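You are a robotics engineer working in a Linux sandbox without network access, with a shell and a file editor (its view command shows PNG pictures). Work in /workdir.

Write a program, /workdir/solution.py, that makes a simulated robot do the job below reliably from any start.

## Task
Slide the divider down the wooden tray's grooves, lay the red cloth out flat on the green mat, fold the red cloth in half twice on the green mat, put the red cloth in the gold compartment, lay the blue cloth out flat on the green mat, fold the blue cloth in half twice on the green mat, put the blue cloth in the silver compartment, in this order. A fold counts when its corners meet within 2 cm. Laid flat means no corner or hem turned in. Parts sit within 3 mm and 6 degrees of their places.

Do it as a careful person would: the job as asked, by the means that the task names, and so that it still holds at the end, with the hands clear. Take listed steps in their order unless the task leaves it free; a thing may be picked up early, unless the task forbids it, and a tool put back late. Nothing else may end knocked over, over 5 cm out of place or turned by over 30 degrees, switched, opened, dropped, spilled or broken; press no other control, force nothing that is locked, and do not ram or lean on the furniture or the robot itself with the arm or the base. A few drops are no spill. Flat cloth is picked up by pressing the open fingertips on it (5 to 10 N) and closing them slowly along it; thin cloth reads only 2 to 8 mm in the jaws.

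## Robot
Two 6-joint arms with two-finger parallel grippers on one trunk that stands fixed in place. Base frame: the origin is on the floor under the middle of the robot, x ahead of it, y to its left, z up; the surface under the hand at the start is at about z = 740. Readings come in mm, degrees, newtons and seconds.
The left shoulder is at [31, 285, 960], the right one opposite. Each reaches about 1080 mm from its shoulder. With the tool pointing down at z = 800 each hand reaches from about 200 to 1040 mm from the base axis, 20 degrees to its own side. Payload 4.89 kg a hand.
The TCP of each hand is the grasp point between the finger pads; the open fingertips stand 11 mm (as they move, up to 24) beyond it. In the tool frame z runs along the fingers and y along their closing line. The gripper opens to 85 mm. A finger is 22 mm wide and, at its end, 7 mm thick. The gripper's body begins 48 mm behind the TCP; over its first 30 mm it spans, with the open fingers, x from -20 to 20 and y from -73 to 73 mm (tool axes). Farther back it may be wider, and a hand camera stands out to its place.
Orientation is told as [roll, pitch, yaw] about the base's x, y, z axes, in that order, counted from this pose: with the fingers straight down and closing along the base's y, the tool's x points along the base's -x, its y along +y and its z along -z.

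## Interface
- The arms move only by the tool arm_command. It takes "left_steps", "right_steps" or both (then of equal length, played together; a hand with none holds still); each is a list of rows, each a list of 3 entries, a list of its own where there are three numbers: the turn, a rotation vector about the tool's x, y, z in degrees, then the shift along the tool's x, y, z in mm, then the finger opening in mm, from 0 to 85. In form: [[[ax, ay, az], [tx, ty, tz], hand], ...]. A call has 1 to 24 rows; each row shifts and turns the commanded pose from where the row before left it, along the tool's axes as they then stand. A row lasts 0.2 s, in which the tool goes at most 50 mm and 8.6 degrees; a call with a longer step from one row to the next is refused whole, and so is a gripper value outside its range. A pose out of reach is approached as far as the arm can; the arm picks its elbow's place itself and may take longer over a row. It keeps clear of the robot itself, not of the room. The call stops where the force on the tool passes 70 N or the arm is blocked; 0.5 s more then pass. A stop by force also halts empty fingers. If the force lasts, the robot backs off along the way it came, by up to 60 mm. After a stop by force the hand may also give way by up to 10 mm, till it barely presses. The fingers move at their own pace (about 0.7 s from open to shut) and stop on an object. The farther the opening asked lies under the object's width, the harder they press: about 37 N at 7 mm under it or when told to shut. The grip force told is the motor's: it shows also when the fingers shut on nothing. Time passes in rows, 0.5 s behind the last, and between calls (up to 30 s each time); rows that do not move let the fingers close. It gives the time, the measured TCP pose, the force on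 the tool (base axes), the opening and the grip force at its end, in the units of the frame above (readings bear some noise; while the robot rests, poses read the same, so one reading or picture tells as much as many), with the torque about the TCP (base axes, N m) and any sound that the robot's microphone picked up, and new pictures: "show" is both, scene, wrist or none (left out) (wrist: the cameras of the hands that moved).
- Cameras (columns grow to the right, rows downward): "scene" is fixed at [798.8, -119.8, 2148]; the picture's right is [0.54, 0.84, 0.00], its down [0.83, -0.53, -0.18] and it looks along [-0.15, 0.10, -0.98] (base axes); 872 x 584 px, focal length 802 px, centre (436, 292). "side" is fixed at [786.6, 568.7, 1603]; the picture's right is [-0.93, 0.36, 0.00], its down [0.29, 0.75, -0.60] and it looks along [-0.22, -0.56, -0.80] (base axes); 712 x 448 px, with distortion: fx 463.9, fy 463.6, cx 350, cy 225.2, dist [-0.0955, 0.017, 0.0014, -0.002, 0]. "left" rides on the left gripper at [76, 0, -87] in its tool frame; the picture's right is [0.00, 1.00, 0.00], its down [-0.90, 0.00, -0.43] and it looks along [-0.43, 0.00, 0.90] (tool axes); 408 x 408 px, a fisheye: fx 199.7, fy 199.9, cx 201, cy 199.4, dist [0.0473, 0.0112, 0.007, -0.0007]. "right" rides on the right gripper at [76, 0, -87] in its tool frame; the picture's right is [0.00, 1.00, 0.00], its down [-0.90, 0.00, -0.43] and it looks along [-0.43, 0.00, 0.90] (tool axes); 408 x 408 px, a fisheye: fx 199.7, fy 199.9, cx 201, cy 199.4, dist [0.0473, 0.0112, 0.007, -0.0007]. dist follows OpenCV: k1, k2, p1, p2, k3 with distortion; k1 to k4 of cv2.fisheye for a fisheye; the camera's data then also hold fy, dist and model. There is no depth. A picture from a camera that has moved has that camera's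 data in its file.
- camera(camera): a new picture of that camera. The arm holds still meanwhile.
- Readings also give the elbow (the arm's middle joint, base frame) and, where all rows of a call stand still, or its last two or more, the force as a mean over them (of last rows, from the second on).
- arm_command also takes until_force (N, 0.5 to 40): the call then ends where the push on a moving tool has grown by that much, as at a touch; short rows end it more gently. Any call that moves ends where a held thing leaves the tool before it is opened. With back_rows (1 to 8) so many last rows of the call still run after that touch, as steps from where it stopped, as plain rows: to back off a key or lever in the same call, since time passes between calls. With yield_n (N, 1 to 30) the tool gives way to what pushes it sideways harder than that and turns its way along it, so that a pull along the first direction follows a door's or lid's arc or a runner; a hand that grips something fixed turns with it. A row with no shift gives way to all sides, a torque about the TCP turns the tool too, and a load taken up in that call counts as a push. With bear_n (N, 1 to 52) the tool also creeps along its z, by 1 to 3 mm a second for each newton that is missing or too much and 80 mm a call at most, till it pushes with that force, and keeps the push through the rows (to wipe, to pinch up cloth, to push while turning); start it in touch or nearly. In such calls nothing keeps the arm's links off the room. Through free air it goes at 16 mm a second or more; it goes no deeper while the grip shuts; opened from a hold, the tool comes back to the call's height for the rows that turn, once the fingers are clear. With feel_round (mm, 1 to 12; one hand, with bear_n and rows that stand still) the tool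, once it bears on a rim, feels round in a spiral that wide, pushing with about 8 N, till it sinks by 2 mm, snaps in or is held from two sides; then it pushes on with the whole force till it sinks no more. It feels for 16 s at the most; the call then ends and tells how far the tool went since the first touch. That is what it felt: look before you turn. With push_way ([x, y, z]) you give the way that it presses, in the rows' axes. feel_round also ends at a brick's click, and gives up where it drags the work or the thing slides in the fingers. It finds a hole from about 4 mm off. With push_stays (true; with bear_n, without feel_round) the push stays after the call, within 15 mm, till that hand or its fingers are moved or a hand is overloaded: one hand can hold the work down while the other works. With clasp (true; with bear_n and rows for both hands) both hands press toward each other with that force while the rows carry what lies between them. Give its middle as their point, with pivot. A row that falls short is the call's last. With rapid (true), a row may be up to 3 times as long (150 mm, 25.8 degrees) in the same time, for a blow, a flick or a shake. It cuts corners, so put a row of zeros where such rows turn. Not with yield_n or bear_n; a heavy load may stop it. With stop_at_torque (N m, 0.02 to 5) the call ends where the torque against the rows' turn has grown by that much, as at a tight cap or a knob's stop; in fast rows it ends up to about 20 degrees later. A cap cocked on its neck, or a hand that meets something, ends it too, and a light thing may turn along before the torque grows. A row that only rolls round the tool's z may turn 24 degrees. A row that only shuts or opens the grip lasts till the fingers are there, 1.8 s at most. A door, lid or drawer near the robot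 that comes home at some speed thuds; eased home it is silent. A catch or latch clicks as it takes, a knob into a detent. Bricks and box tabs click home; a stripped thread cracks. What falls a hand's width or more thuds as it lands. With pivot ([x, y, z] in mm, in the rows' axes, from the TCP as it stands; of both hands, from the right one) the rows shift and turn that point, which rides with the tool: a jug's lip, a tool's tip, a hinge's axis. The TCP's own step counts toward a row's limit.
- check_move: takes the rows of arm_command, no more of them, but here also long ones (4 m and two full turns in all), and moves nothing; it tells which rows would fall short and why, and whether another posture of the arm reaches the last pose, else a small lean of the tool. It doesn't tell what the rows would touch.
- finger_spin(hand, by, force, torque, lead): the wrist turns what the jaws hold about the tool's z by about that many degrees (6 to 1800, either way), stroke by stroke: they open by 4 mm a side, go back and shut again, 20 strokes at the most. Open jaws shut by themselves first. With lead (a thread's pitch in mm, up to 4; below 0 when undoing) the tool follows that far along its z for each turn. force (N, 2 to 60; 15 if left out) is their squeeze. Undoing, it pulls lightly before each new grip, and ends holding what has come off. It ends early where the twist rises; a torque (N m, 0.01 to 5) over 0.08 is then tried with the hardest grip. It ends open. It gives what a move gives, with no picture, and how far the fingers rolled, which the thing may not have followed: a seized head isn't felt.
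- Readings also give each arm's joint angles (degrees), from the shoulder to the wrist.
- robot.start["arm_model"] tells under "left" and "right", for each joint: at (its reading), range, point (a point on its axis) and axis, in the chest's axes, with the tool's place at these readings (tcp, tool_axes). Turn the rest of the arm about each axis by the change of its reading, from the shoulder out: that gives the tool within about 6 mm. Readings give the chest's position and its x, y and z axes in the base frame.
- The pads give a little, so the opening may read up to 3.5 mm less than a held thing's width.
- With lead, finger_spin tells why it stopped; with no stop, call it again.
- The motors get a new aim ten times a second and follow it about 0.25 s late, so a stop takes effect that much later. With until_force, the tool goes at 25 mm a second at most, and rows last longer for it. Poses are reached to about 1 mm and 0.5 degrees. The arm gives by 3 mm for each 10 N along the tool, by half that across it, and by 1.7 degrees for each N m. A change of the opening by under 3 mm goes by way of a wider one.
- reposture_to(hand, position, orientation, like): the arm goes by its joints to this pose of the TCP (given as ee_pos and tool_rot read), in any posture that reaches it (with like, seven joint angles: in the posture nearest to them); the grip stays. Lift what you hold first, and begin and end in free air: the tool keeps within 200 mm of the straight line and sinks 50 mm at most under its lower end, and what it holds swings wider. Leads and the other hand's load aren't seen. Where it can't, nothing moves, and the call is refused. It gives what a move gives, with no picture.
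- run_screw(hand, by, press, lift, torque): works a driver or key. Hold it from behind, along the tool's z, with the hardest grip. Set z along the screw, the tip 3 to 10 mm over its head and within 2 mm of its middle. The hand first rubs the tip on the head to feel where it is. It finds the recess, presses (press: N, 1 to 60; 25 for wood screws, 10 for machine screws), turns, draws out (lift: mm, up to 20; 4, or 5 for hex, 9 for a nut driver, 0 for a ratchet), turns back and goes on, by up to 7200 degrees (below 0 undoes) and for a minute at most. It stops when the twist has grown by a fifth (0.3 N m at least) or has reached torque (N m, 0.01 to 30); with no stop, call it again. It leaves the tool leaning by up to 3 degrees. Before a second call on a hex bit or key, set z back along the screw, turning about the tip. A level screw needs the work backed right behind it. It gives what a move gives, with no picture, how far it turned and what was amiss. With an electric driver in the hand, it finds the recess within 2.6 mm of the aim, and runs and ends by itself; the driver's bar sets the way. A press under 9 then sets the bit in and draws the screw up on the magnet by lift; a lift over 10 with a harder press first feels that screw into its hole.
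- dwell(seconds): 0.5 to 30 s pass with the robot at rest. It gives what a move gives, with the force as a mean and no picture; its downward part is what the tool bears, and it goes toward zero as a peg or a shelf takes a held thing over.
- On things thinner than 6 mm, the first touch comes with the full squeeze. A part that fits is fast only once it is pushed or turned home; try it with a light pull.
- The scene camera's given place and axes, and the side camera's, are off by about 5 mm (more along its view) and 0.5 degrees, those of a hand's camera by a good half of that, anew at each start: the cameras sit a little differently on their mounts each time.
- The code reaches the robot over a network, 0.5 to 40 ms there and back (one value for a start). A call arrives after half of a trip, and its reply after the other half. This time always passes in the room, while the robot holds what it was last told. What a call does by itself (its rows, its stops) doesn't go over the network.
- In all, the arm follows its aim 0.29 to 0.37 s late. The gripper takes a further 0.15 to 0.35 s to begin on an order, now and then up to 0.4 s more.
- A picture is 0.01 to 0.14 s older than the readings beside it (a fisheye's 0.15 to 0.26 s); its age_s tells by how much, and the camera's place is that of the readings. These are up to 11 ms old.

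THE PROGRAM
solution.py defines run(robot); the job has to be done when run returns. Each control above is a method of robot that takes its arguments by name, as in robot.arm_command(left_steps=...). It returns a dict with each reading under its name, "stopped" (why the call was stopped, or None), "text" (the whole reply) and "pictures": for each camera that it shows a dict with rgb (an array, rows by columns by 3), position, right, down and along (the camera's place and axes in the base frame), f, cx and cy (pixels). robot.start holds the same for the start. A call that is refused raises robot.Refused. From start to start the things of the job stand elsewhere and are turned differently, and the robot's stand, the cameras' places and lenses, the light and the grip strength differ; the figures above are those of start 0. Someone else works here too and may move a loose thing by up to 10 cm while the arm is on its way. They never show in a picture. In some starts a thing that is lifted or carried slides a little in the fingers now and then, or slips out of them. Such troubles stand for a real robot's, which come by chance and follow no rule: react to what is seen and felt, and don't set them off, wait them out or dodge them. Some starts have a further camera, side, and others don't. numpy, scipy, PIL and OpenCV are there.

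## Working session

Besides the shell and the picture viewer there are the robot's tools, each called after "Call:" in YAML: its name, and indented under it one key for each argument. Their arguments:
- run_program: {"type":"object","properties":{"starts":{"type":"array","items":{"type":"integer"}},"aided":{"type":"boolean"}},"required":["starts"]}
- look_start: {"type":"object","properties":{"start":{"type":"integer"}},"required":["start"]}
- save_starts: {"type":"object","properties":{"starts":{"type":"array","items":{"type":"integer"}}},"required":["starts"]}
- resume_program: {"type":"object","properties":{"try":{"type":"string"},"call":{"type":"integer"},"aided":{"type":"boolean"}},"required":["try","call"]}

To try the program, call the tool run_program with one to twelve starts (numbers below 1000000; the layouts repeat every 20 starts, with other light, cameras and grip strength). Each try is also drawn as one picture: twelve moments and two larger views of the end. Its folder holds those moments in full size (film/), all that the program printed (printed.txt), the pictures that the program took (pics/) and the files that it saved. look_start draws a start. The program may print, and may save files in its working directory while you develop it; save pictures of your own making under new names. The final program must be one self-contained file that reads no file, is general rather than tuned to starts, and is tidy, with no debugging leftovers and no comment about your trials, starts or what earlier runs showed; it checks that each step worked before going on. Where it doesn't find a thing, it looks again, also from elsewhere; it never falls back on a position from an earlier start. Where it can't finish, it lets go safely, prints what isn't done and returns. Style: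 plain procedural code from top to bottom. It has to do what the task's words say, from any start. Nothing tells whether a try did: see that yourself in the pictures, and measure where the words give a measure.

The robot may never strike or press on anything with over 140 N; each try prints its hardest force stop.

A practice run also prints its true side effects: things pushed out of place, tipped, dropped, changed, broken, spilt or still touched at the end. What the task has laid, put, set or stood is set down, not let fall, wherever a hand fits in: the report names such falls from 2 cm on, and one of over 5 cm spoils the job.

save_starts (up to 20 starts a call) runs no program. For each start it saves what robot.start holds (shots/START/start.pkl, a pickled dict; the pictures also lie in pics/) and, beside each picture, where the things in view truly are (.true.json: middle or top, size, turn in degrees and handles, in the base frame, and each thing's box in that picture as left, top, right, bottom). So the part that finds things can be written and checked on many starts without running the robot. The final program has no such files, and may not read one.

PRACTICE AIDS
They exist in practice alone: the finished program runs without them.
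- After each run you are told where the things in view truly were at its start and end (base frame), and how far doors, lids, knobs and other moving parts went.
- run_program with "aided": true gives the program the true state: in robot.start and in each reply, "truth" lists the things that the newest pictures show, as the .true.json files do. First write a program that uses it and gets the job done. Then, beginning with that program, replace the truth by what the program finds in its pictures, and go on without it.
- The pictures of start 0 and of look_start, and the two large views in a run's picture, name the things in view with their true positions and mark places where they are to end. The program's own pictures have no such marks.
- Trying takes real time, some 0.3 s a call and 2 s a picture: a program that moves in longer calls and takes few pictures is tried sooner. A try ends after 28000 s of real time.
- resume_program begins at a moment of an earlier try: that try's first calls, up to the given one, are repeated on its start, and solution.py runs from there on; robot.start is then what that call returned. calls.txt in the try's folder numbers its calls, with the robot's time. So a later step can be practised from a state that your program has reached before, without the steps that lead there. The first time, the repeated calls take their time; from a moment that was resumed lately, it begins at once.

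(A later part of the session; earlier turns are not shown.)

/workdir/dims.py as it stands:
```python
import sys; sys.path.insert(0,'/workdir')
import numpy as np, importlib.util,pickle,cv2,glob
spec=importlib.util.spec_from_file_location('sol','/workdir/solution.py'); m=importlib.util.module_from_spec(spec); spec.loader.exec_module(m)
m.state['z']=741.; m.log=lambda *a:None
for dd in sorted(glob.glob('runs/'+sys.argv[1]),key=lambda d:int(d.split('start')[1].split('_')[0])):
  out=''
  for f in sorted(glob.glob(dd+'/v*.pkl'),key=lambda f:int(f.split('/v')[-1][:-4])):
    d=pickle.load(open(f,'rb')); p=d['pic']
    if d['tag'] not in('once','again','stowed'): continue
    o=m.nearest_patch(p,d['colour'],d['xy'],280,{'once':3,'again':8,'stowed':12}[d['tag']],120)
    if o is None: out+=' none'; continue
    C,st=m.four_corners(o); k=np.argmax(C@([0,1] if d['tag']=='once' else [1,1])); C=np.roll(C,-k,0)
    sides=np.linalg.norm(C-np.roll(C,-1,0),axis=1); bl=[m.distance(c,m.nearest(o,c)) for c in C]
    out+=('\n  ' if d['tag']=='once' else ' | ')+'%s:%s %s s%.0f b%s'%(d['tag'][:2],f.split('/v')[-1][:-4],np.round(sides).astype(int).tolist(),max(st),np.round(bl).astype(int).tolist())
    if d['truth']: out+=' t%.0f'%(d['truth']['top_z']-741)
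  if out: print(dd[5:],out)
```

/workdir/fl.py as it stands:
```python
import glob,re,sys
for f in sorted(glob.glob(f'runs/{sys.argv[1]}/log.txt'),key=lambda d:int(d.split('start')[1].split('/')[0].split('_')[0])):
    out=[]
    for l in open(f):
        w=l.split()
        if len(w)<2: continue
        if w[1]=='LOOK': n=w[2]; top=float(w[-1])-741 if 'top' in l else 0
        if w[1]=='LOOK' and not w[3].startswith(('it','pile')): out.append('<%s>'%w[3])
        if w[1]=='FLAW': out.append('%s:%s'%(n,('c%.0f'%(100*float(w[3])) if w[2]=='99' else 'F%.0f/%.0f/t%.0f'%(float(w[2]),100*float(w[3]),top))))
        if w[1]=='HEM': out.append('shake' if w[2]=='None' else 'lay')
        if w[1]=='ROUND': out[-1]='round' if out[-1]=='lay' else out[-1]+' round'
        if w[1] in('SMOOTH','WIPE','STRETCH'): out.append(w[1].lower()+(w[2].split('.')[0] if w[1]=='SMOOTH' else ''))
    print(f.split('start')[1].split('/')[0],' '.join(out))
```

Call:
run_program:
  starts: [0,1,2,3,4,5,6,7,8,9,10,11]
  aided: true

```text
start 0: the program ran to its end; ended at 637 s after 319 calls; force stops 0; side effects: none; picture: runs/019_start0/film.png
truly, at the start (base frame, mm): dark divider middle [853.0, 51.0, 767.0], turned -119.0 degrees; red cloth middle [553.0, -291.0, 758.0]; green mat top [614.0, 15.0, 741.0], turned -90.0 degrees; gold compartment top [527.0, 330.0, 745.0], turned -90.0 degrees; blue cloth middle [728.0, -291.0, 757.0]; silver compartment top [701.0, 330.0, 745.0], turned -90.0 degrees; wooden cloth tray middle [614.0, 330.0, 760.0], turned -90.0 degrees; scrap tray middle [649.0, -510.0, 751.0], turned -90.0 degrees; knurled filter nut middle [639.0, -660.0, 847.0], turned -90.0 degrees; filter cover middle [639.0, -660.0, 802.0], turned -90.0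 degrees; clogged cartridge middle [534.0, -560.0, 763.0], turned -90.0 degrees; purple case middle [589.0, 495.0, 753.0], turned -97.0 degrees; white case middle [679.0, 490.0, 753.0], turned -85.0 degrees; filter leaflet middle [948.0, -660.0, 873.0], turned -90.0 degrees; slotted block middle [853.0, 51.0, 747.0], turned -119.0 degrees
truly, at the end (base frame, mm): dark divider middle [613.0, 331.0, 768.0], turned -90.0 degrees; red cloth middle [524.0, 324.0, 755.0]; green mat top [614.0, 15.0, 741.0], turned -90.0 degrees; gold compartment top [526.0, 331.0, 745.0], turned -90.0 degrees; blue cloth middle [728.0, -291.0, 757.0]; silver compartment top [700.0, 332.0, 745.0], turned -90.0 degrees; purple case middle [589.0, 495.0, 753.0], turned -97.0 degrees; clogged cartridge middle [534.0, -560.0, 763.0], turned -90.0 degrees; wooden cloth tray middle [613.0, 331.0, 760.0], turned -90.0 degrees; scrap tray middle [649.0, -510.0, 751.0], turned -90.0 degrees; white case middle [679.0, 490.0, 753.0], turned -85.0 degrees; mailer right front ear middle [506.0, 580.0, 741.0], turned to 0.0 degrees (shut 90.0, open 0.0); knurled filter nut middle [639.0, -660.0, 847.0], turned -90.0 degrees; mailer right side middle [582.0, 580.0, 741.0], turned to 0.0 degrees (shut 90.0, open 0.0); filter cover middle [639.0, -660.0, 802.0], turned -90.0 degrees; mailer right back ear middle [657.0, 580.0, 741.0], turned to 0.0 degrees (shut 90.0, open 0.0)
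truly, parts that move: mailer right front ear turns from 90 (shut) to 0 (open) degrees: 0 at the start, 0 to 0 on the way, 0 at the end; mailer right side turns from 90 (shut) to 0 (open) degrees: 0 at the start, 0 to 0 on the way, 0 at the end; mailer right back ear turns from 90 (shut) to 0 (open) degrees: 0 at the start, 0 to 0 on the way, 0 at the end; mailer right lid wing turns from 90 (shut) to 0 (open) degrees: 0 at the start, 0 to 0 on the way, 0 at the end; mailer front wall turns from 90 (shut) to 0 (open) degrees: -0 at the start, -0 to -0 on the way, -0 at the end; mailer wall top turns from 90 (shut) to 0 (open) degrees: -0 at the start, -0 to -0 on the way, -0 at the end; mailer inner wall turns from 90 (shut) to 0 (open) degrees: -0 at the start, -0 to -0 on the way, -0 at the end; mailer back wall turns from 90 (shut) to 0 (open) degrees: -0 at the start, -0 to -0 on the way, -0 at the end
Not done: folding the blue cloth and putting it in the silver compartment

start 1: the program ran to its end; ended at 635 s after 335 calls; force stops 0; side effects: pc silver is still touched; picture: runs/019_start1/film.png
truly, at the start (base frame, mm): dark divider middle [840.0, 78.0, 767.0], turned -72.0 degrees; red cloth middle [553.0, -291.0, 758.0]; green mat top [614.0, 15.0, 741.0], turned -90.0 degrees; gold compartment top [527.0, 330.0, 745.0], turned -90.0 degrees; blue cloth middle [729.0, -291.0, 757.0]; silver compartment top [701.0, 330.0, 745.0], turned -90.0 degrees; scrap tray middle [649.0, -510.0, 751.0], turned -90.0 degrees; wooden cloth tray middle [614.0, 330.0, 760.0], turned -90.0 degrees; clogged cartridge middle [534.0, -560.0, 763.0], turned -90.0 degrees; knurled filter nut middle [639.0, -660.0, 847.0], turned -90.0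 degrees; filter cover middle [639.0, -660.0, 802.0], turned -90.0 degrees; purple case middle [589.0, 495.0, 753.0], turned -97.0 degrees; slotted block middle [840.0, 78.0, 747.0], turned -72.0 degrees
truly, at the end (base frame, mm): dark divider middle [606.0, 331.0, 768.0], turned -91.0 degrees; red cloth middle [524.0, 323.0, 756.0]; green mat top [614.0, 15.0, 741.0], turned -90.0 degrees; gold compartment top [518.0, 332.0, 745.0], turned -91.0 degrees; blue cloth middle [553.0, -441.0, 864.0]; silver compartment top [692.0, 330.0, 745.0], turned -91.0 degrees; purple case middle [589.0, 495.0, 753.0], turned -97.0 degrees; clogged cartridge middle [534.0, -560.0, 763.0], turned -90.0 degrees; wooden cloth tray middle [605.0, 331.0, 760.0], turned -91.0 degrees; scrap tray middle [649.0, -510.0, 751.0], turned -90.0 degrees; white case middle [679.0, 490.0, 753.0], turned -85.0 degrees; mailer right front ear middle [506.0, 580.0, 741.0], turned to 0.0 degrees (shut 90.0, open 0.0); knurled filter nut middle [639.0, -660.0, 847.0], turned -90.0 degrees; mailer right side middle [582.0, 580.0, 741.0], turned to 0.0 degrees (shut 90.0, open 0.0); filter cover middle [639.0, -660.0, 802.0], turned -90.0 degrees; mailer right back ear middle [657.0, 580.0, 741.0], turned to 0.0 degrees (shut 90.0, open 0.0)
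truly, parts that move: mailer right front ear turns from 90 (shut) to 0 (open) degrees: 0 at the start, 0 to 0 on the way, 0 at the end; mailer right side turns from 90 (shut) to 0 (open) degrees: 0 at the start, 0 to 0 on the way, 0 at the end; mailer right back ear turns from 90 (shut) to 0 (open) degrees: 0 at the start, 0 to 0 on the way, 0 at the end; mailer right lid wing turns from 90 (shut) to 0 (open) degrees: 0 at the start, 0 to 0 on the way, 0 at the end; mailer front wall turns from 90 (shut) to 0 (open) degrees: -0 at the start, -0 to -0 on the way, -0 at the end; mailer wall top turns from 90 (shut) to 0 (open) degrees: -0 at the start, -0 to -0 on the way, -0 at the end; mailer inner wall turns from 90 (shut) to 0 (open) degrees: -0 at the start, -0 to -0 on the way, -0 at the end
Not done: folding the blue cloth and putting it in the silver compartment

start 2: the program ran to its end; ended at 628 s after 333 calls; force stops 0; side effects: none; picture: runs/019_start2/film.png
truly, at the start (base frame, mm): dark divider middle [830.0, 71.0, 767.0], turned -85.0 degrees; red cloth middle [553.0, -291.0, 758.0]; green mat top [614.0, 15.0, 741.0], turned -90.0 degrees; gold compartment top [527.0, 330.0, 745.0], turned -90.0 degrees; blue cloth middle [728.0, -291.0, 757.0]; silver compartment top [701.0, 330.0, 745.0], turned -90.0 degrees; wooden cloth tray middle [614.0, 330.0, 760.0], turned -90.0 degrees; scrap tray middle [649.0, -510.0, 751.0], turned -90.0 degrees; clogged cartridge middle [534.0, -560.0, 763.0], turned -90.0 degrees; knurled filter nut middle [639.0, -660.0, 847.0], turned -90.0 degrees; filter cover middle [639.0, -660.0, 802.0], turned -90.0 degrees; purple case middle [589.0, 495.0, 753.0], turned -97.0 degrees
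truly, at the end (base frame, mm): dark divider middle [625.0, 330.0, 768.0], turned -92.0 degrees; red cloth middle [581.0, -8.0, 749.0]; green mat top [614.0, 15.0, 741.0], turned -90.0 degrees; gold compartment top [537.0, 333.0, 745.0], turned -92.0 degrees; blue cloth middle [728.0, -291.0, 757.0]; silver compartment top [711.0, 329.0, 745.0], turned -92.0 degrees; purple case middle [589.0, 495.0, 753.0], turned -97.0 degrees; clogged cartridge middle [534.0, -560.0, 763.0], turned -90.0 degrees; wooden cloth tray middle [624.0, 331.0, 760.0], turned -92.0 degrees; scrap tray middle [649.0, -510.0, 751.0], turned -90.0 degrees; white case middle [679.0, 490.0, 753.0], turned -85.0 degrees; mailer right front ear middle [506.0, 580.0, 741.0], turned to 0.0 degrees (shut 90.0, open 0.0); knurled filter nut middle [639.0, -660.0, 847.0], turned -90.0 degrees; mailer right side middle [582.0, 580.0, 741.0], turned to 0.0 degrees (shut 90.0, open 0.0); filter cover middle [639.0, -660.0, 802.0], turned -90.0 degrees; mailer right back ear middle [657.0, 580.0, 741.0], turned to 0.0 degrees (shut 90.0, open 0.0)
truly, parts that move: mailer right front ear turns from 90 (shut) to 0 (open) degrees: 0 at the start, 0 to 0 on the way, 0 at the end; mailer right side turns from 90 (shut) to 0 (open) degrees: 0 at the start, 0 to 0 on the way, 0 at the end; mailer right back ear turns from 90 (shut) to 0 (open) degrees: 0 at the start, 0 to 0 on the way, 0 at the end; mailer right lid wing turns from 90 (shut) to 0 (open) degrees: 0 at the start, 0 to 0 on the way, 0 at the end; mailer front wall turns from 90 (shut) to 0 (open) degrees: -0 at the start, -0 to -0 on the way, -0 at the end; mailer wall top turns from 90 (shut) to 0 (open) degrees: -0 at the start, -0 to -0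 on the way, -0 at the end; mailer inner wall turns from 90 (shut) to 0 (open) degrees: -0 at the start, -0 to -0 on the way, -0 at the end
Not done: folding the red cloth and putting it in the gold compartment
Not done: folding the blue cloth and putting it in the silver compartment

start 3: the program ran to its end; ended at 627 s after 313 calls; force stops 0; side effects: none; picture: runs/019_start3/film.png
truly, at the start (base frame, mm): dark divider middle [841.0, 115.0, 767.0], turned -69.0 degrees; red cloth middle [553.0, -291.0, 758.0]; green mat top [614.0, 15.0, 741.0], turned -90.0 degrees; gold compartment top [527.0, 330.0, 745.0], turned -90.0 degrees; blue cloth middle [729.0, -291.0, 757.0]; silver compartment top [701.0, 330.0, 745.0], turned -90.0 degrees; wooden cloth tray middle [614.0, 330.0, 760.0], turned -90.0 degrees; scrap tray middle [649.0, -510.0, 751.0], turned -90.0 degrees; slotted block middle [841.0, 115.0, 747.0], turned -69.0 degrees; white case middle [679.0, 490.0, 753.0], turned -85.0 degrees; clogged cartridge middle [534.0, -560.0, 763.0], turned -90.0 degrees; purple case middle [589.0, 495.0, 753.0], turned -97.0 degrees; knurled filter nut middle [639.0, -660.0, 847.0], turned -90.0 degrees; filter cover middle [639.0, -660.0, 802.0], turned -90.0 degrees; mailer right back ear middle [657.0, 580.0, 741.0], turned to 0.0 degrees (shut 90.0, open 0.0); mailer right lid wing middle [730.0, 590.0, 741.0], turned to 0.0 degrees (shut 90.0, open 0.0)
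truly, at the end (base frame, mm): dark divider middle [614.0, 334.0, 768.0], turned -90.0 degrees; red cloth middle [526.0, 328.0, 755.0]; green mat top [614.0, 15.0, 741.0], turned -90.0 degrees; gold compartment top [527.0, 334.0, 745.0], turned -90.0 degrees; blue cloth middle [591.0, 21.0, 743.0]; silver compartment top [701.0, 334.0, 745.0], turned -90.0 degrees; purple case middle [589.0, 495.0, 753.0], turned -97.0 degrees; clogged cartridge middle [534.0, -560.0, 763.0], turned -90.0 degrees; wooden cloth tray middle [614.0, 334.0, 760.0], turned -90.0 degrees; scrap tray middle [649.0, -510.0, 751.0], turned -90.0 degrees; white case middle [679.0, 490.0, 753.0], turned -85.0 degrees; mailer right front ear middle [506.0, 580.0, 741.0], turned to 0.0 degrees (shut 90.0, open 0.0); mailer right side middle [582.0, 580.0, 741.0], turned to 0.0 degrees (shut 90.0, open 0.0); knurled filter nut middle [639.0, -660.0, 847.0], turned -90.0 degrees; filter cover middle [639.0, -660.0, 802.0], turned -90.0 degrees; mailer right back ear middle [657.0, 580.0, 741.0], turned to 0.0 degrees (shut 90.0, open 0.0)
truly, parts that move: mailer right back ear turns from 90 (shut) to 0 (open) degrees: 0 at the start, 0 to 0 on the way, 0 at the end; mailer right lid wing turns from 90 (shut) to 0 (open) degrees: 0 at the start, 0 to 0 on the way, 0 at the end; mailer right front ear turns from 90 (shut) to 0 (open) degrees: 0 at the start, 0 to 0 on the way, 0 at the end; mailer right side turns from 90 (shut) to 0 (open) degrees: 0 at the start, 0 to 0 on the way, 0 at the end; mailer front wall turns from 90 (shut) to 0 (open) degrees: -0 at the start, -0 to -0 on the way, -0 at the end; mailer wall top turns from 90 (shut) to 0 (open) degrees: -0 at the start, -0 to -0 on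 the way, -0 at the end; mailer inner wall turns from 90 (shut) to 0 (open) degrees: -0 at the start, -0 to -0 on the way, -0 at the end; mailer back wall turns from 90 (shut) to 0 (open) degrees: -0 at the start, -0 to -0 on the way, -0 at the end
Not done: folding the blue cloth and putting it in the silver compartment

start 4: the program ran to its end; ended at 626 s after 318 calls; force stops 0; side effects: none; picture: runs/019_start4/film.png
truly, at the start (base frame, mm): dark divider middle [835.0, 177.0, 767.0], turned -103.0 degrees; red cloth middle [553.0, -291.0, 758.0]; green mat top [614.0, 15.0, 741.0], turned -90.0 degrees; gold compartment top [527.0, 330.0, 745.0], turned -90.0 degrees; blue cloth middle [728.0, -291.0, 757.0]; silver compartment top [701.0, 330.0, 745.0], turned -90.0 degrees; wooden cloth tray middle [614.0, 330.0, 760.0], turned -90.0 degrees; scrap tray middle [649.0, -510.0, 751.0], turned -90.0 degrees; slotted block middle [835.0, 177.0, 747.0], turned -103.0 degrees; clogged cartridge middle [534.0, -560.0, 763.0], turned -90.0 degrees; knurled filter nut middle [639.0, -660.0, 847.0], turned -90.0 degrees; filter cover middle [639.0, -660.0, 802.0], turned -90.0 degrees; white case middle [679.0, 490.0, 753.0], turned -85.0 degrees; purple case middle [589.0, 495.0, 753.0], turned -97.0 degrees; mailer right back ear middle [657.0, 580.0, 741.0], turned to 0.0 degrees (shut 90.0, open 0.0); mailer right lid wing middle [730.0, 590.0, 741.0], turned to 0.0 degrees (shut 90.0, open 0.0)
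truly, at the end (base frame, mm): dark divider middle [615.0, 332.0, 768.0], turned -90.0 degrees; red cloth middle [531.0, 338.0, 757.0]; green mat top [614.0, 15.0, 741.0], turned -90.0 degrees; gold compartment top [528.0, 332.0, 745.0], turned -90.0 degrees; blue cloth middle [728.0, -291.0, 757.0]; silver compartment top [702.0, 331.0, 745.0], turned -90.0 degrees; purple case middle [589.0, 495.0, 753.0], turned -97.0 degrees; clogged cartridge middle [534.0, -560.0, 763.0], turned -90.0 degrees; wooden cloth tray middle [615.0, 332.0, 760.0], turned -90.0 degrees; scrap tray middle [649.0, -510.0, 751.0], turned -90.0 degrees; white case middle [679.0, 490.0, 753.0], turned -85.0 degrees; mailer right front ear middle [506.0, 580.0, 741.0], turned to 0.0 degrees (shut 90.0, open 0.0); knurled filter nut middle [639.0, -660.0, 847.0], turned -90.0 degrees; mailer right side middle [582.0, 580.0, 741.0], turned to 0.0 degrees (shut 90.0, open 0.0); filter cover middle [639.0, -660.0, 802.0], turned -90.0 degrees; mailer right back ear middle [657.0, 580.0, 741.0], turned to 0.0 degrees (shut 90.0, open 0.0)
truly, parts that move: mailer right back ear turns from 90 (shut) to 0 (open) degrees: 0 at the start, 0 to 0 on the way, 0 at the end; mailer right lid wing turns from 90 (shut) to 0 (open) degrees: 0 at the start, 0 to 0 on the way, 0 at the end; mailer right front ear turns from 90 (shut) to 0 (open) degrees: 0 at the start, 0 to 0 on the way, 0 at the end; mailer right side turns from 90 (shut) to 0 (open) degrees: 0 at the start, 0 to 0 on the way, 0 at the end; mailer front wall turns from 90 (shut) to 0 (open) degrees: -0 at the start, -0 to -0 on the way, -0 at the end; mailer wall top turns from 90 (shut) to 0 (open) degrees: -0 at the start, -0 to -0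 on the way, -0 at the end; mailer inner wall turns from 90 (shut) to 0 (open) degrees: -0 at the start, -0 to -0 on the way, -0 at the end; mailer back wall turns from 90 (shut) to 0 (open) degrees: -0 at the start, -0 to -0 on the way, -0 at the end
Not done: folding the blue cloth and putting it in the silver compartment

start 5: the program ran to its end; ended at 656 s after 329 calls; force stops 0; side effects: none; picture: runs/019_start5/film.png
truly, at the start (base frame, mm): dark divider middle [850.0, 134.0, 767.0], turned -117.0 degrees; red cloth middle [553.0, -291.0, 758.0]; green mat top [614.0, 15.0, 741.0], turned -90.0 degrees; gold compartment top [527.0, 330.0, 745.0], turned -90.0 degrees; blue cloth middle [728.0, -291.0, 757.0]; silver compartment top [701.0, 330.0, 745.0], turned -90.0 degrees; wooden cloth tray middle [614.0, 330.0, 760.0], turned -90.0 degrees; scrap tray middle [649.0, -510.0, 751.0], turned -90.0 degrees; clogged cartridge middle [534.0, -560.0, 763.0], turned -90.0 degrees; knurled filter nut middle [639.0, -660.0, 847.0], turned -90.0 degrees; filter cover middle [639.0, -660.0, 802.0], turned -90.0 degrees; purple case middle [589.0, 495.0, 753.0], turned -97.0 degrees; white case middle [679.0, 490.0, 753.0], turned -85.0 degrees; slotted block middle [850.0, 134.0, 747.0], turned -117.0 degrees
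truly, at the end (base frame, mm): dark divider middle [613.0, 334.0, 768.0], turned -90.0 degrees; red cloth middle [650.0, -46.0, 753.0]; green mat top [614.0, 15.0, 741.0], turned -90.0 degrees; gold compartment top [526.0, 334.0, 745.0], turned -90.0 degrees; blue cloth middle [728.0, -291.0, 757.0]; silver compartment top [700.0, 335.0, 745.0], turned -90.0 degrees; purple case middle [589.0, 495.0, 753.0], turned -97.0 degrees; clogged cartridge middle [534.0, -560.0, 763.0], turned -90.0 degrees; wooden cloth tray middle [613.0, 334.0, 760.0], turned -90.0 degrees; scrap tray middle [649.0, -510.0, 751.0], turned -90.0 degrees; white case middle [679.0, 490.0, 753.0], turned -85.0 degrees; mailer right front ear middle [506.0, 580.0, 741.0], turned to 0.0 degrees (shut 90.0, open 0.0); knurled filter nut middle [639.0, -660.0, 847.0], turned -90.0 degrees; mailer right side middle [582.0, 580.0, 741.0], turned to 0.0 degrees (shut 90.0, open 0.0); filter cover middle [639.0, -660.0, 802.0], turned -90.0 degrees; mailer right back ear middle [657.0, 580.0, 741.0], turned to 0.0 degrees (shut 90.0, open 0.0)
truly, parts that move: mailer right front ear turns from 90 (shut) to 0 (open) degrees: 0 at the start, 0 to 0 on the way, 0 at the end; mailer right side turns from 90 (shut) to 0 (open) degrees: 0 at the start, 0 to 0 on the way, 0 at the end; mailer right back ear turns from 90 (shut) to 0 (open) degrees: 0 at the start, 0 to 0 on the way, 0 at the end; mailer right lid wing turns from 90 (shut) to 0 (open) degrees: 0 at the start, 0 to 0 on the way, 0 at the end; mailer front wall turns from 90 (shut) to 0 (open) degrees: -0 at the start, -0 to -0 on the way, -0 at the end; mailer wall top turns from 90 (shut) to 0 (open) degrees: -0 at the start, -0 to -0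 on the way, -0 at the end; mailer inner wall turns from 90 (shut) to 0 (open) degrees: -0 at the start, -0 to -0 on the way, -0 at the end
Not done: folding the red cloth and putting it in the gold compartment
Not done: folding the blue cloth and putting it in the silver compartment

start 6: the program ran to its end; ended at 636 s after 324 calls; force stops 0; side effects: none; picture: runs/019_start6/film.png
truly, at the start (base frame, mm): dark divider middle [836.0, -5.0, 767.0], turned -74.0 degrees; red cloth middle [553.0, -291.0, 758.0]; green mat top [614.0, 15.0, 741.0], turned -90.0 degrees; gold compartment top [527.0, 330.0, 745.0], turned -90.0 degrees; blue cloth middle [729.0, -291.0, 757.0]; silver compartment top [701.0, 330.0, 745.0], turned -90.0 degrees; wooden cloth tray middle [614.0, 330.0, 760.0], turned -90.0 degrees; clogged cartridge middle [534.0, -560.0, 763.0], turned -90.0 degrees; scrap tray middle [649.0, -510.0, 751.0], turned -90.0 degrees; purple case middle [589.0, 495.0, 753.0], turned -97.0 degrees; knurled filter nut middle [639.0, -660.0, 847.0], turned -90.0 degrees; slotted block middle [836.0, -5.0, 747.0], turned -74.0 degrees; white case middle [679.0, 490.0, 753.0], turned -85.0 degrees; filter cover middle [639.0, -660.0, 802.0], turned -90.0 degrees
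truly, at the end (base frame, mm): dark divider middle [608.0, 333.0, 768.0], turned -90.0 degrees; red cloth middle [522.0, 324.0, 753.0]; green mat top [614.0, 15.0, 741.0], turned -90.0 degrees; gold compartment top [521.0, 333.0, 745.0], turned -90.0 degrees; blue cloth middle [649.0, 38.0, 750.0]; silver compartment top [695.0, 335.0, 745.0], turned -90.0 degrees; purple case middle [589.0, 495.0, 753.0], turned -97.0 degrees; wooden cloth tray middle [608.0, 334.0, 760.0], turned -90.0 degrees; clogged cartridge middle [534.0, -560.0, 763.0], turned -90.0 degrees; scrap tray middle [649.0, -510.0, 751.0], turned -90.0 degrees; white case middle [679.0, 490.0, 753.0], turned -85.0 degrees; mailer right front ear middle [506.0, 580.0, 741.0], turned to 0.0 degrees (shut 90.0, open 0.0); knurled filter nut middle [639.0, -660.0, 847.0], turned -90.0 degrees; mailer right side middle [582.0, 580.0, 741.0], turned to 0.0 degrees (shut 90.0, open 0.0); filter cover middle [639.0, -660.0, 802.0], turned -90.0 degrees; mailer right back ear middle [657.0, 580.0, 741.0], turned to 0.0 degrees (shut 90.0, open 0.0)
truly, parts that move: mailer right front ear turns from 90 (shut) to 0 (open) degrees: 0 at the start, 0 to 0 on the way, 0 at the end; mailer right side turns from 90 (shut) to 0 (open) degrees: 0 at the start, 0 to 0 on the way, 0 at the end; mailer right back ear turns from 90 (shut) to 0 (open) degrees: 0 at the start, 0 to 0 on the way, 0 at the end; mailer right lid wing turns from 90 (shut) to 0 (open) degrees: 0 at the start, 0 to 0 on the way, 0 at the end; mailer front wall turns from 90 (shut) to 0 (open) degrees: -0 at the start, -0 to -0 on the way, -0 at the end; mailer wall top turns from 90 (shut) to 0 (open) degrees: -0 at the start, -0 to -0 on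 the way, -0 at the end; mailer inner wall turns from 90 (shut) to 0 (open) degrees: -0 at the start, -0 to -0 on the way, -0 at the end; mailer back wall turns from 90 (shut) to 0 (open) degrees: -0 at the start, -0 to -0 on the way, -0 at the end
Not done: folding the blue cloth and putting it in the silver compartment

start 7: the program ran to its end; ended at 631 s after 325 calls; force stops 0; side effects: none; picture: runs/019_start7/film.png
truly, at the start (base frame, mm): dark divider middle [860.0, 138.0, 767.0], turned -70.0 degrees; red cloth middle [553.0, -291.0, 758.0]; green mat top [614.0, 15.0, 741.0], turned -90.0 degrees; gold compartment top [527.0, 330.0, 745.0], turned -90.0 degrees; blue cloth middle [728.0, -291.0, 757.0]; silver compartment top [701.0, 330.0, 745.0], turned -90.0 degrees; mailer right front ear middle [506.0, 580.0, 741.0], turned to 0.0 degrees (shut 90.0, open 0.0); mailer inner wall middle [464.0, 695.0, 741.0], turned to -0.0 degrees (shut 90.0, open 0.0); mailer wall top middle [485.0, 695.0, 741.0], turned to -0.0 degrees (shut 90.0, open 0.0); mailer front wall middle [507.0, 695.0, 741.0], turned to -0.0 degrees (shut 90.0, open 0.0); mailer right side middle [582.0, 580.0, 741.0], turned to 0.0 degrees (shut 90.0, open 0.0); purple case middle [589.0, 495.0, 753.0], turned -97.0 degrees; mailer middle [582.0, 695.0, 741.0], turned -90.0 degrees; scrap tray middle [649.0, -510.0, 751.0], turned -90.0 degrees; mailer left front ear middle [506.0, 810.0, 741.0], turned to 0.0 degrees (shut 90.0, open 0.0); mailer right back ear middle [657.0, 580.0, 741.0], turned to 0.0 degrees (shut 90.0, open 0.0)
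truly, at the end (base frame, mm): dark divider middle [614.0, 333.0, 768.0], turned -90.0 degrees; red cloth middle [544.0, 12.0, 745.0]; green mat top [614.0, 15.0, 741.0], turned -90.0 degrees; gold compartment top [527.0, 334.0, 745.0], turned -90.0 degrees; blue cloth middle [728.0, -291.0, 757.0]; silver compartment top [701.0, 333.0, 745.0], turned -90.0 degrees; purple case middle [589.0, 495.0, 753.0], turned -97.0 degrees; clogged cartridge middle [534.0, -560.0, 763.0], turned -90.0 degrees; wooden cloth tray middle [614.0, 333.0, 760.0], turned -90.0 degrees; scrap tray middle [649.0, -510.0, 751.0], turned -90.0 degrees; white case middle [679.0, 490.0, 753.0], turned -85.0 degrees; mailer right front ear middle [506.0, 580.0, 741.0], turned to 0.0 degrees (shut 90.0, open 0.0); knurled filter nut middle [639.0, -660.0, 847.0], turned -90.0 degrees; mailer right side middle [582.0, 580.0, 741.0], turned to 0.0 degrees (shut 90.0, open 0.0); filter cover middle [639.0, -660.0, 802.0], turned -90.0 degrees; mailer right back ear middle [657.0, 580.0, 741.0], turned to 0.0 degrees (shut 90.0, open 0.0)
truly, parts that move: mailer right front ear turns from 90 (shut) to 0 (open) degrees: 0 at the start, 0 to 0 on the way, 0 at the end; mailer inner wall turns from 90 (shut) to 0 (open) degrees: -0 at the start, -0 to -0 on the way, -0 at the end; mailer wall top turns from 90 (shut) to 0 (open) degrees: -0 at the start, -0 to -0 on the way, -0 at the end; mailer front wall turns from 90 (shut) to 0 (open) degrees: -0 at the start, -0 to -0 on the way, -0 at the end; mailer right side turns from 90 (shut) to 0 (open) degrees: 0 at the start, 0 to 0 on the way, 0 at the end; mailer left front ear turns from 90 (shut) to 0 (open) degrees: 0 at the start, 0 to 0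 on the way, 0 at the end; mailer right back ear turns from 90 (shut) to 0 (open) degrees: 0 at the start, 0 to 0 on the way, 0 at the end; mailer right lid wing turns from 90 (shut) to 0 (open) degrees: 0 at the start, 0 to 0 on the way, 0 at the end
Not done: folding the red cloth and putting it in the gold compartment
Not done: folding the blue cloth and putting it in the silver compartment

start 8: the program ran to its end; ended at 630 s after 321 calls; force stops 0; side effects: pc rouge is still touched; picture: runs/019_start8/film.png
truly, at the start (base frame, mm): dark divider middle [862.0, 191.0, 767.0], turned -64.0 degrees; red cloth middle [553.0, -291.0, 758.0]; green mat top [614.0, 15.0, 741.0], turned -90.0 degrees; gold compartment top [527.0, 330.0, 745.0], turned -90.0 degrees; blue cloth middle [728.0, -291.0, 757.0]; silver compartment top [701.0, 330.0, 745.0], turned -90.0 degrees; wooden cloth tray middle [614.0, 330.0, 760.0], turned -90.0 degrees; purple case middle [589.0, 495.0, 753.0], turned -97.0 degrees; scrap tray middle [649.0, -510.0, 751.0], turned -90.0 degrees; white case middle [679.0, 490.0, 753.0], turned -85.0 degrees; clogged cartridge middle [534.0, -560.0, 763.0], turned -90.0 degrees
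truly, at the end (base frame, mm): dark divider middle [614.0, 335.0, 768.0], turned -90.0 degrees; red cloth middle [541.0, -415.0, 831.0]; green mat top [614.0, 15.0, 741.0], turned -90.0 degrees; gold compartment top [527.0, 334.0, 745.0], turned -90.0 degrees; blue cloth middle [728.0, -291.0, 757.0]; silver compartment top [701.0, 334.0, 745.0], turned -90.0 degrees; purple case middle [589.0, 495.0, 753.0], turned -97.0 degrees; clogged cartridge middle [534.0, -560.0, 763.0], turned -90.0 degrees; wooden cloth tray middle [614.0, 334.0, 760.0], turned -90.0 degrees; scrap tray middle [649.0, -510.0, 751.0], turned -90.0 degrees; white case middle [679.0, 490.0, 753.0], turned -85.0 degrees; mailer right front ear middle [506.0, 580.0, 741.0], turned to 0.0 degrees (shut 90.0, open 0.0); knurled filter nut middle [639.0, -660.0, 847.0], turned -90.0 degrees; mailer right side middle [582.0, 580.0, 741.0], turned to 0.0 degrees (shut 90.0, open 0.0); filter cover middle [639.0, -660.0, 802.0], turned -90.0 degrees; mailer right back ear middle [657.0, 580.0, 741.0], turned to 0.0 degrees (shut 90.0, open 0.0)
truly, parts that move: mailer right front ear turns from 90 (shut) to 0 (open) degrees: 0 at the start, 0 to 0 on the way, 0 at the end; mailer right side turns from 90 (shut) to 0 (open) degrees: 0 at the start, 0 to 0 on the way, 0 at the end; mailer right back ear turns from 90 (shut) to 0 (open) degrees: 0 at the start, 0 to 0 on the way, 0 at the end; mailer right lid wing turns from 90 (shut) to 0 (open) degrees: 0 at the start, 0 to 0 on the way, 0 at the end; mailer front wall turns from 90 (shut) to 0 (open) degrees: -0 at the start, -0 to -0 on the way, -0 at the end; mailer wall top turns from 90 (shut) to 0 (open) degrees: -0 at the start, -0 to -0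 on the way, -0 at the end; mailer inner wall turns from 90 (shut) to 0 (open) degrees: -0 at the start, -0 to -0 on the way, -0 at the end
Not done: folding the red cloth and putting it in the gold compartment
Not done: folding the blue cloth and putting it in the silver compartment

start 9: the program ran to its end; ended at 637 s after 327 calls; force stops 0; side effects: none; picture: runs/019_start9/film.png
truly, at the start (base frame, mm): dark divider middle [843.0, 95.0, 767.0], turned -98.0 degrees; red cloth middle [553.0, -291.0, 758.0]; green mat top [614.0, 15.0, 741.0], turned -90.0 degrees; gold compartment top [527.0, 330.0, 745.0], turned -90.0 degrees; blue cloth middle [728.0, -291.0, 757.0]; silver compartment top [701.0, 330.0, 745.0], turned -90.0 degrees; scrap tray middle [649.0, -510.0, 751.0], turned -90.0 degrees; knurled filter nut middle [639.0, -660.0, 847.0], turned -90.0 degrees; clogged cartridge middle [534.0, -560.0, 763.0], turned -90.0 degrees; filter cover middle [639.0, -660.0, 802.0], turned -90.0 degrees; wooden cloth tray middle [614.0, 330.0, 760.0], turned -90.0 degrees; slotted block middle [843.0, 95.0, 747.0], turned -98.0 degrees; filter leaflet middle [948.0, -660.0, 873.0], turned -90.0 degrees
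truly, at the end (base frame, mm): dark divider middle [613.0, 333.0, 768.0], turned -90.0 degrees; red cloth middle [533.0, 338.0, 753.0]; green mat top [614.0, 15.0, 741.0], turned -90.0 degrees; gold compartment top [526.0, 334.0, 745.0], turned -90.0 degrees; blue cloth middle [593.0, 15.0, 743.0]; silver compartment top [700.0, 334.0, 745.0], turned -90.0 degrees; purple case middle [589.0, 495.0, 753.0], turned -97.0 degrees; clogged cartridge middle [534.0, -560.0, 763.0], turned -90.0 degrees; wooden cloth tray middle [613.0, 334.0, 760.0], turned -90.0 degrees; scrap tray middle [649.0, -510.0, 751.0], turned -90.0 degrees; white case middle [679.0, 490.0, 753.0], turned -85.0 degrees; mailer right front ear middle [506.0, 580.0, 741.0], turned to 0.0 degrees (shut 90.0, open 0.0); knurled filter nut middle [639.0, -660.0, 847.0], turned -90.0 degrees; mailer right side middle [582.0, 580.0, 741.0], turned to 0.0 degrees (shut 90.0, open 0.0); filter cover middle [639.0, -660.0, 802.0], turned -90.0 degrees; mailer right back ear middle [657.0, 580.0, 741.0], turned to 0.0 degrees (shut 90.0, open 0.0)
truly, parts that move: mailer right front ear turns from 90 (shut) to 0 (open) degrees: 0 at the start, 0 to 0 on the way, 0 at the end; mailer right side turns from 90 (shut) to 0 (open) degrees: 0 at the start, 0 to 0 on the way, 0 at the end; mailer right back ear turns from 90 (shut) to 0 (open) degrees: 0 at the start, 0 to 0 on the way, 0 at the end; mailer right lid wing turns from 90 (shut) to 0 (open) degrees: 0 at the start, 0 to 0 on the way, 0 at the end; mailer front wall turns from 90 (shut) to 0 (open) degrees: -0 at the start, -0 to -0 on the way, -0 at the end; mailer wall top turns from 90 (shut) to 0 (open) degrees: -0 at the start, -0 to -0 on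 the way, -0 at the end; mailer inner wall turns from 90 (shut) to 0 (open) degrees: -0 at the start, -0 to -0 on the way, -0 at the end; mailer back wall turns from 90 (shut) to 0 (open) degrees: -0 at the start, -0 to -0 on the way, -0 at the end
Not done: folding the blue cloth and putting it in the silver compartment

start 10: the program ran to its end; ended at 626 s after 322 calls; force stops 0; side effects: none; picture: runs/019_start10/film.png
truly, at the start (base frame, mm): dark divider middle [855.0, 76.0, 767.0], turned -104.0 degrees; red cloth middle [553.0, -291.0, 758.0]; green mat top [614.0, 15.0, 741.0], turned -90.0 degrees; gold compartment top [527.0, 330.0, 745.0], turned -90.0 degrees; blue cloth middle [729.0, -291.0, 757.0]; silver compartment top [701.0, 330.0, 745.0], turned -90.0 degrees; clogged cartridge middle [534.0, -560.0, 763.0], turned -90.0 degrees; scrap tray middle [649.0, -510.0, 751.0], turned -90.0 degrees; wooden cloth tray middle [614.0, 330.0, 760.0], turned -90.0 degrees; knurled filter nut middle [639.0, -660.0, 847.0], turned -90.0 degrees; filter cover middle [639.0, -660.0, 802.0], turned -90.0 degrees; purple case middle [589.0, 495.0, 753.0], turned -97.0 degrees; white case middle [679.0, 490.0, 753.0], turned -85.0 degrees
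truly, at the end (base frame, mm): dark divider middle [615.0, 331.0, 768.0], turned -90.0 degrees; red cloth middle [537.0, 317.0, 753.0]; green mat top [614.0, 15.0, 741.0], turned -90.0 degrees; gold compartment top [528.0, 332.0, 745.0], turned -90.0 degrees; blue cloth middle [621.0, 176.0, 751.0]; silver compartment top [702.0, 332.0, 745.0], turned -90.0 degrees; purple case middle [589.0, 495.0, 753.0], turned -97.0 degrees; clogged cartridge middle [534.0, -560.0, 763.0], turned -90.0 degrees; wooden cloth tray middle [615.0, 332.0, 760.0], turned -90.0 degrees; white case middle [679.0, 490.0, 753.0], turned -85.0 degrees; scrap tray middle [649.0, -510.0, 751.0], turned -90.0 degrees; mailer right front ear middle [506.0, 580.0, 741.0], turned to 0.0 degrees (shut 90.0, open 0.0); mailer right side middle [582.0, 580.0, 741.0], turned to 0.0 degrees (shut 90.0, open 0.0); knurled filter nut middle [639.0, -660.0, 847.0], turned -90.0 degrees; filter cover middle [639.0, -660.0, 802.0], turned -90.0 degrees; mailer right back ear middle [657.0, 580.0, 741.0], turned to 0.0 degrees (shut 90.0, open 0.0)
truly, parts that move: mailer right front ear turns from 90 (shut) to 0 (open) degrees: 0 at the start, 0 to 0 on the way, 0 at the end; mailer right side turns from 90 (shut) to 0 (open) degrees: 0 at the start, 0 to 0 on the way, 0 at the end; mailer right back ear turns from 90 (shut) to 0 (open) degrees: 0 at the start, 0 to 0 on the way, 0 at the end; mailer right lid wing turns from 90 (shut) to 0 (open) degrees: 0 at the start, 0 to 0 on the way, 0 at the end; mailer front wall turns from 90 (shut) to 0 (open) degrees: -0 at the start, -0 to -0 on the way, -0 at the end; mailer wall top turns from 90 (shut) to 0 (open) degrees: -0 at the start, -0 to -0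 on the way, -0 at the end; mailer inner wall turns from 90 (shut) to 0 (open) degrees: -0 at the start, -0 to -0 on the way, -0 at the end; mailer back wall turns from 90 (shut) to 0 (open) degrees: -0 at the start, -0 to -0 on the way, -0 at the end
Not done: folding the blue cloth and putting it in the silver compartment

start 11: the program ran to its end; ended at 677 s after 361 calls; force stops 0; side effects: pc tray was pushed out of place; picture: runs/019_start11/film.png
truly, at the start (base frame, mm): dark divider middle [827.0, 27.0, 767.0], turned -85.0 degrees; red cloth middle [553.0, -291.0, 758.0]; green mat top [614.0, 15.0, 741.0], turned -90.0 degrees; gold compartment top [527.0, 330.0, 745.0], turned -90.0 degrees; blue cloth middle [728.0, -291.0, 757.0]; silver compartment top [701.0, 330.0, 745.0], turned -90.0 degrees; scrap tray middle [649.0, -510.0, 751.0], turned -90.0 degrees; wooden cloth tray middle [614.0, 330.0, 760.0], turned -90.0 degrees; clogged cartridge middle [534.0, -560.0, 763.0], turned -90.0 degrees; knurled filter nut middle [639.0, -660.0, 847.0], turned -90.0 degrees
truly, at the end (base frame, mm): dark divider middle [679.0, -18.0, 745.0], turned 77.0 degrees; red cloth middle [641.0, 40.0, 756.0]; green mat top [614.0, 15.0, 741.0], turned -90.0 degrees; gold compartment top [501.0, 375.0, 745.0], turned -80.0 degrees; blue cloth middle [728.0, -291.0, 757.0]; silver compartment top [673.0, 406.0, 745.0], turned -80.0 degrees; wooden cloth tray middle [587.0, 390.0, 760.0], turned -80.0 degrees; purple case middle [584.0, 504.0, 753.0], turned -93.0 degrees; clogged cartridge middle [534.0, -560.0, 763.0], turned -90.0 degrees; scrap tray middle [649.0, -510.0, 751.0], turned -90.0 degrees; white case middle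 [667.0, 516.0, 753.0], turned -77.0 degrees; mailer right front ear middle [506.0, 580.0, 741.0], turned to 0.0 degrees (shut 90.0, open 0.0); knurled filter nut middle [639.0, -660.0, 847.0], turned -90.0 degrees; mailer right side middle [582.0, 580.0, 741.0], turned to 0.0 degrees (shut 90.0, open 0.0); filter cover middle [639.0, -660.0, 802.0], turned -90.0 degrees; mailer right back ear middle [657.0, 580.0, 741.0], turned to 0.0 degrees (shut 90.0, open 0.0)
truly, parts that move: mailer right front ear turns from 90 (shut) to 0 (open) degrees: 0 at the start, 0 to 0 on the way, 0 at the end; mailer right side turns from 90 (shut) to 0 (open) degrees: 0 at the start, 0 to 0 on the way, 0 at the end; mailer right back ear turns from 90 (shut) to 0 (open) degrees: 0 at the start, 0 to 0 on the way, 0 at the end; mailer right lid wing turns from 90 (shut) to 0 (open) degrees: 0 at the start, 0 to 0 on the way, 0 at the end; mailer front wall turns from 90 (shut) to 0 (open) degrees: -0 at the start, -0 to -0 on the way, -0 at the end; mailer wall top turns from 90 (shut) to 0 (open) degrees: -0 at the start, -0 to -0 on the way, -0 at the end; mailer inner wall turns from 90 (shut) to 0 (open) degrees: -0 at the start, -0 to -0 on the way, -0 at the end
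Not done: folding the red cloth and putting it in the gold compartment
Not done: folding the blue cloth and putting it in the silver compartment
```

```bash
cd /workdir; python3 fl.py '019_*' | cut -c1-900; python3 dims.py '019_*'
```

```text
0 2:c20 shake 3:c43 lay 4:c42 lay 5:c72 lay 6:c78 lay 7:c78 lay 8:c79 round 9:c80 lay 10:c80 lay 11:c84 smooth75 12:F6/98/t8 <once> <after> <again> 16:c59 lay 17:c85 smooth56 18:F27/93/t21 wipe 19:c88 lay 20:F11/93/t10 smooth75 21:F7/96/t9 <once> <after> <again> <stowed>
1 2:c20 shake 3:c42 lay 4:c63 lay 5:F23/90/t21 smooth75 6:F8/96/t9 <once> <after> <again> <stowed> 12:c24 shake 13:c47 lay 14:c33 shake 15:c34 shake 16:c36 shake 17:c39 lay 18:c72 lay 19:c86 smooth47 20:F29/96/t14 wipe 21:F23/92/t20 lay 22:c83 smooth75 23:F26/95/t19 wipe 24:c86 lay 25:F27/94/t14 wipe
2 2:c20 shake 3:c48 lay 4:c53 lay 5:c60 round 6:c58 lay 8:c49 shake 9:c37 lay 10:c71 lay 11:c70 round 12:c70 lay 13:F20/90/t19 smooth75 14:F11/96/t12 wipe 15:c87 lay 16:c86 smooth75 17:F6/98/t7 <once> <after> <again> 21:c52 shake 22:c52 shake
3 2:c20 shake 3:c39 lay 5:c37 shake 6:c38 lay 7:c75 lay 8:c73 lay 9:c73 lay 10:c70 round 11:c72 lay 12:c71 lay 13:c70 lay 14:F24/89/t22 smooth51 15:F8/97/t9 <once> <after> <again> <stowed> 21:c24 shake 22:c31 lay 23:c63 lay 24:F10/98/t15 smooth75
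4 2:c19 shake 3:c32 shake 4:c42 lay 5:c40 shake 6:c29 lay 7:c44 lay 9:c51 shake 10:c58 round 11:c60 lay 13:c51 shake 14:c38 lay 15:c56 lay 16:c84 smooth75 17:F9/94/t14 lay 18:c86 smooth75 19:F7/96/t10 <once> <after> <again> <stowed>
5 2:c19 shake 3:c36 lay 4:c82 smooth51 5:F10/95/t15 lay 6:c35 lay 7:c45 lay 8:c73 lay 9:c87 smooth60 10:F10/96/t13 wipe 11:c87 lay 13:c30 lay 14:c26 shake 15:c32 shake 16:c23 shake 17:c24 shake 18:c19 shake 19:c23 lay 20:c24 shake 21:c25 shake 23:c30 lay 25:c36 shake
6 2:c20 shake 3:c41 lay 4:c44 lay 5:c43 lay 6:c59 round 7:c59 lay 8:F23/88/t19 smooth75 9:F6/96/t10 <once> <after> <again> <stowed> 15:c24 shake 16:c44 lay 17:c44 shake 18:c52 shake
7 2:c20 shake 3:c34 shake 4:c68 lay 5:c69 lay 6:F29/90/t19 smooth75 7:F14/93/t13 lay 8:F23/90/t18 smooth75 9:F15/94/t14 lay 10:F34/89/t18 smooth75 11:F17/95/t14 wipe 12:c85 lay 13:c87 smooth75 14:F14/95/t13 lay 15:F23/90/t18 smooth75 16:F17/94/t13 wipe 17:c85 lay 18:F30/88/t18 smooth75 19:F16/94/t13 lay 20:c86 smooth75 21:F14/95/t14 lay 22:F26/89/t17 smooth75 23:F16/95/t13 lay 24:F26/91/t18 smooth75 25:F16/95/t13 lay 26:F25/90/t18 smooth75 27:F15/96/t13 lay
8 2:c20 shake 3:c36 lay 4:c36 shake 5:c59 lay 6:c80 smooth75 7:F34/92/t22 lay 8:F18/92/t16 smooth75 9:F6/97/t8 <once> <after> <again> 13:c28 lay 14:c28 lay 15:c51 round 16:c50 lay 17:F34/90/t23 smooth48 18:F9/97/t12 lay 19:c37 shake 20:c47 lay 21:c43 lay 22:c48 shake 23:c40 lay 24:c39 shake
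9 2:c19 shake 3:c34 lay 4:c37 shake 5:c50 lay 6:c84 smooth35 7:F36/91/t24 lay 8:c87 smooth75 9:F7/97/t12 <once> <after> <again> <stowed> 15:c24 shake 16:c54 lay 17:c55 round 18:c50 lay 19:c50 lay 20:c85 smooth75 21:F18/97/t10 wipe 22:F14/91/t12 lay 23:F14/93/t17 smooth75 24:F13/99/t9 wipe 25:c87 lay 26:F11/96/t10 smooth75
10 2:c20 shake 3:c61 lay 4:c77 lay 5:c84 smooth75 6:F13/96/t13 wipe 7:F15/90/t15 lay 8:F22/90/t18 smooth75 9:F8/97/t10 <once> <after> <again> <stowed> 15:c24 shake 17:c26 shake 18:c31 shake 19:c43 lay 20:c38 lay 21:c42 shake 22:c36 shake 23:c54 lay
11 2:c20 shake 3:c46 lay 4:c48 shake 5:c64 round 6:c64 lay 7:F24/93/t29 smooth59 8:F22/95/t15 wipe 9:F15/91/t15 lay 10:F20/92/t19 smooth75 11:F9/98/t12 <once> <after> <again> <stowed>
019_start0 
  on:13 [125, 251, 126, 255] s2 b[5, 0, 0, 2] t10 | ag:15 [124, 121, 169, 179] s21 b[1, 5, 9, 33] t37
  on:22 [124, 254, 124, 258] s3 b[4, 1, 0, 4] t14 | ag:24 [135, 122, 127, 120] s3 b[2, 2, 2, 3] t41 | st:25 [129, 128, 127, 130] s10 b[11, 7, 1, 6] t43
019_start1 
  on:07 [124, 254, 125, 259] s2 b[4, 1, 1, 3] t13 | ag:09 [140, 123, 139, 136] s14 b[15, 3, 1, 8] t30 | st:10 [124, 125, 135, 138] s7 b[3, 3, 0, 8] t33
019_start2 
  on:18 [125, 252, 124, 256] s2 b[2, 2, 1, 2] t10 | ag:20 [134, 121, 146, 144] s19 b[8, 2, 2, 13] t35
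019_start3 
  on:16 [125, 251, 125, 263] s2 b[2, 2, 1, 5] t9 | ag:18 [134, 123, 125, 126] s5 b[7, 3, 1, 2] t21 | st:19 [136, 136, 125, 122] s9 b[1, 11, 5, 9] t37
019_start4 
  on:20 [123, 255, 122, 255] s3 b[4, 1, 0, 2] t12 | ag:22 [135, 122, 127, 120] s10 b[11, 3, 5, 1] t34 | st:23 [122, 115, 126, 134] s7 b[10, 0, 1, 7] t37
019_start6 
  on:10 [123, 253, 124, 255] s4 b[3, 2, 1, 5] t13 | ag:12 [150, 126, 129, 120] s12 b[13, 6, 1, 2] t30 | st:13 [132, 124, 128, 135] s7 b[6, 3, 1, 4] t31
019_start8 
  on:10 [123, 253, 125, 255] s2 b[4, 0, 2, 4] t13 | ag:12 [134, 115, 150, 146] s21 b[10, 3, 4, 24] t42
019_start9 
  on:10 [124, 254, 125, 254] s2 b[2, 1, 4, 5] t11 | ag:12 [127, 122, 128, 126] s2 b[5, 3, 1, 1] t17 | st:13 [117, 130, 126, 125] s6 b[1, 4, 4, 2] t26
019_start10 
  on:10 [126, 250, 123, 260] s3 b[5, 2, 0, 4] t12 | ag:12 [134, 121, 134, 123] s12 b[10, 2, 2, 6] t26 | st:13 [122, 129, 133, 148] s13 b[3, 7, 8, 23] t50
019_start11 
  on:12 [129, 250, 124, 256] s3 b[6, 1, 1, 5] t16 | ag:14 [127, 124, 128, 123] s13 b[14, 5, 1, 5] t48 none
```

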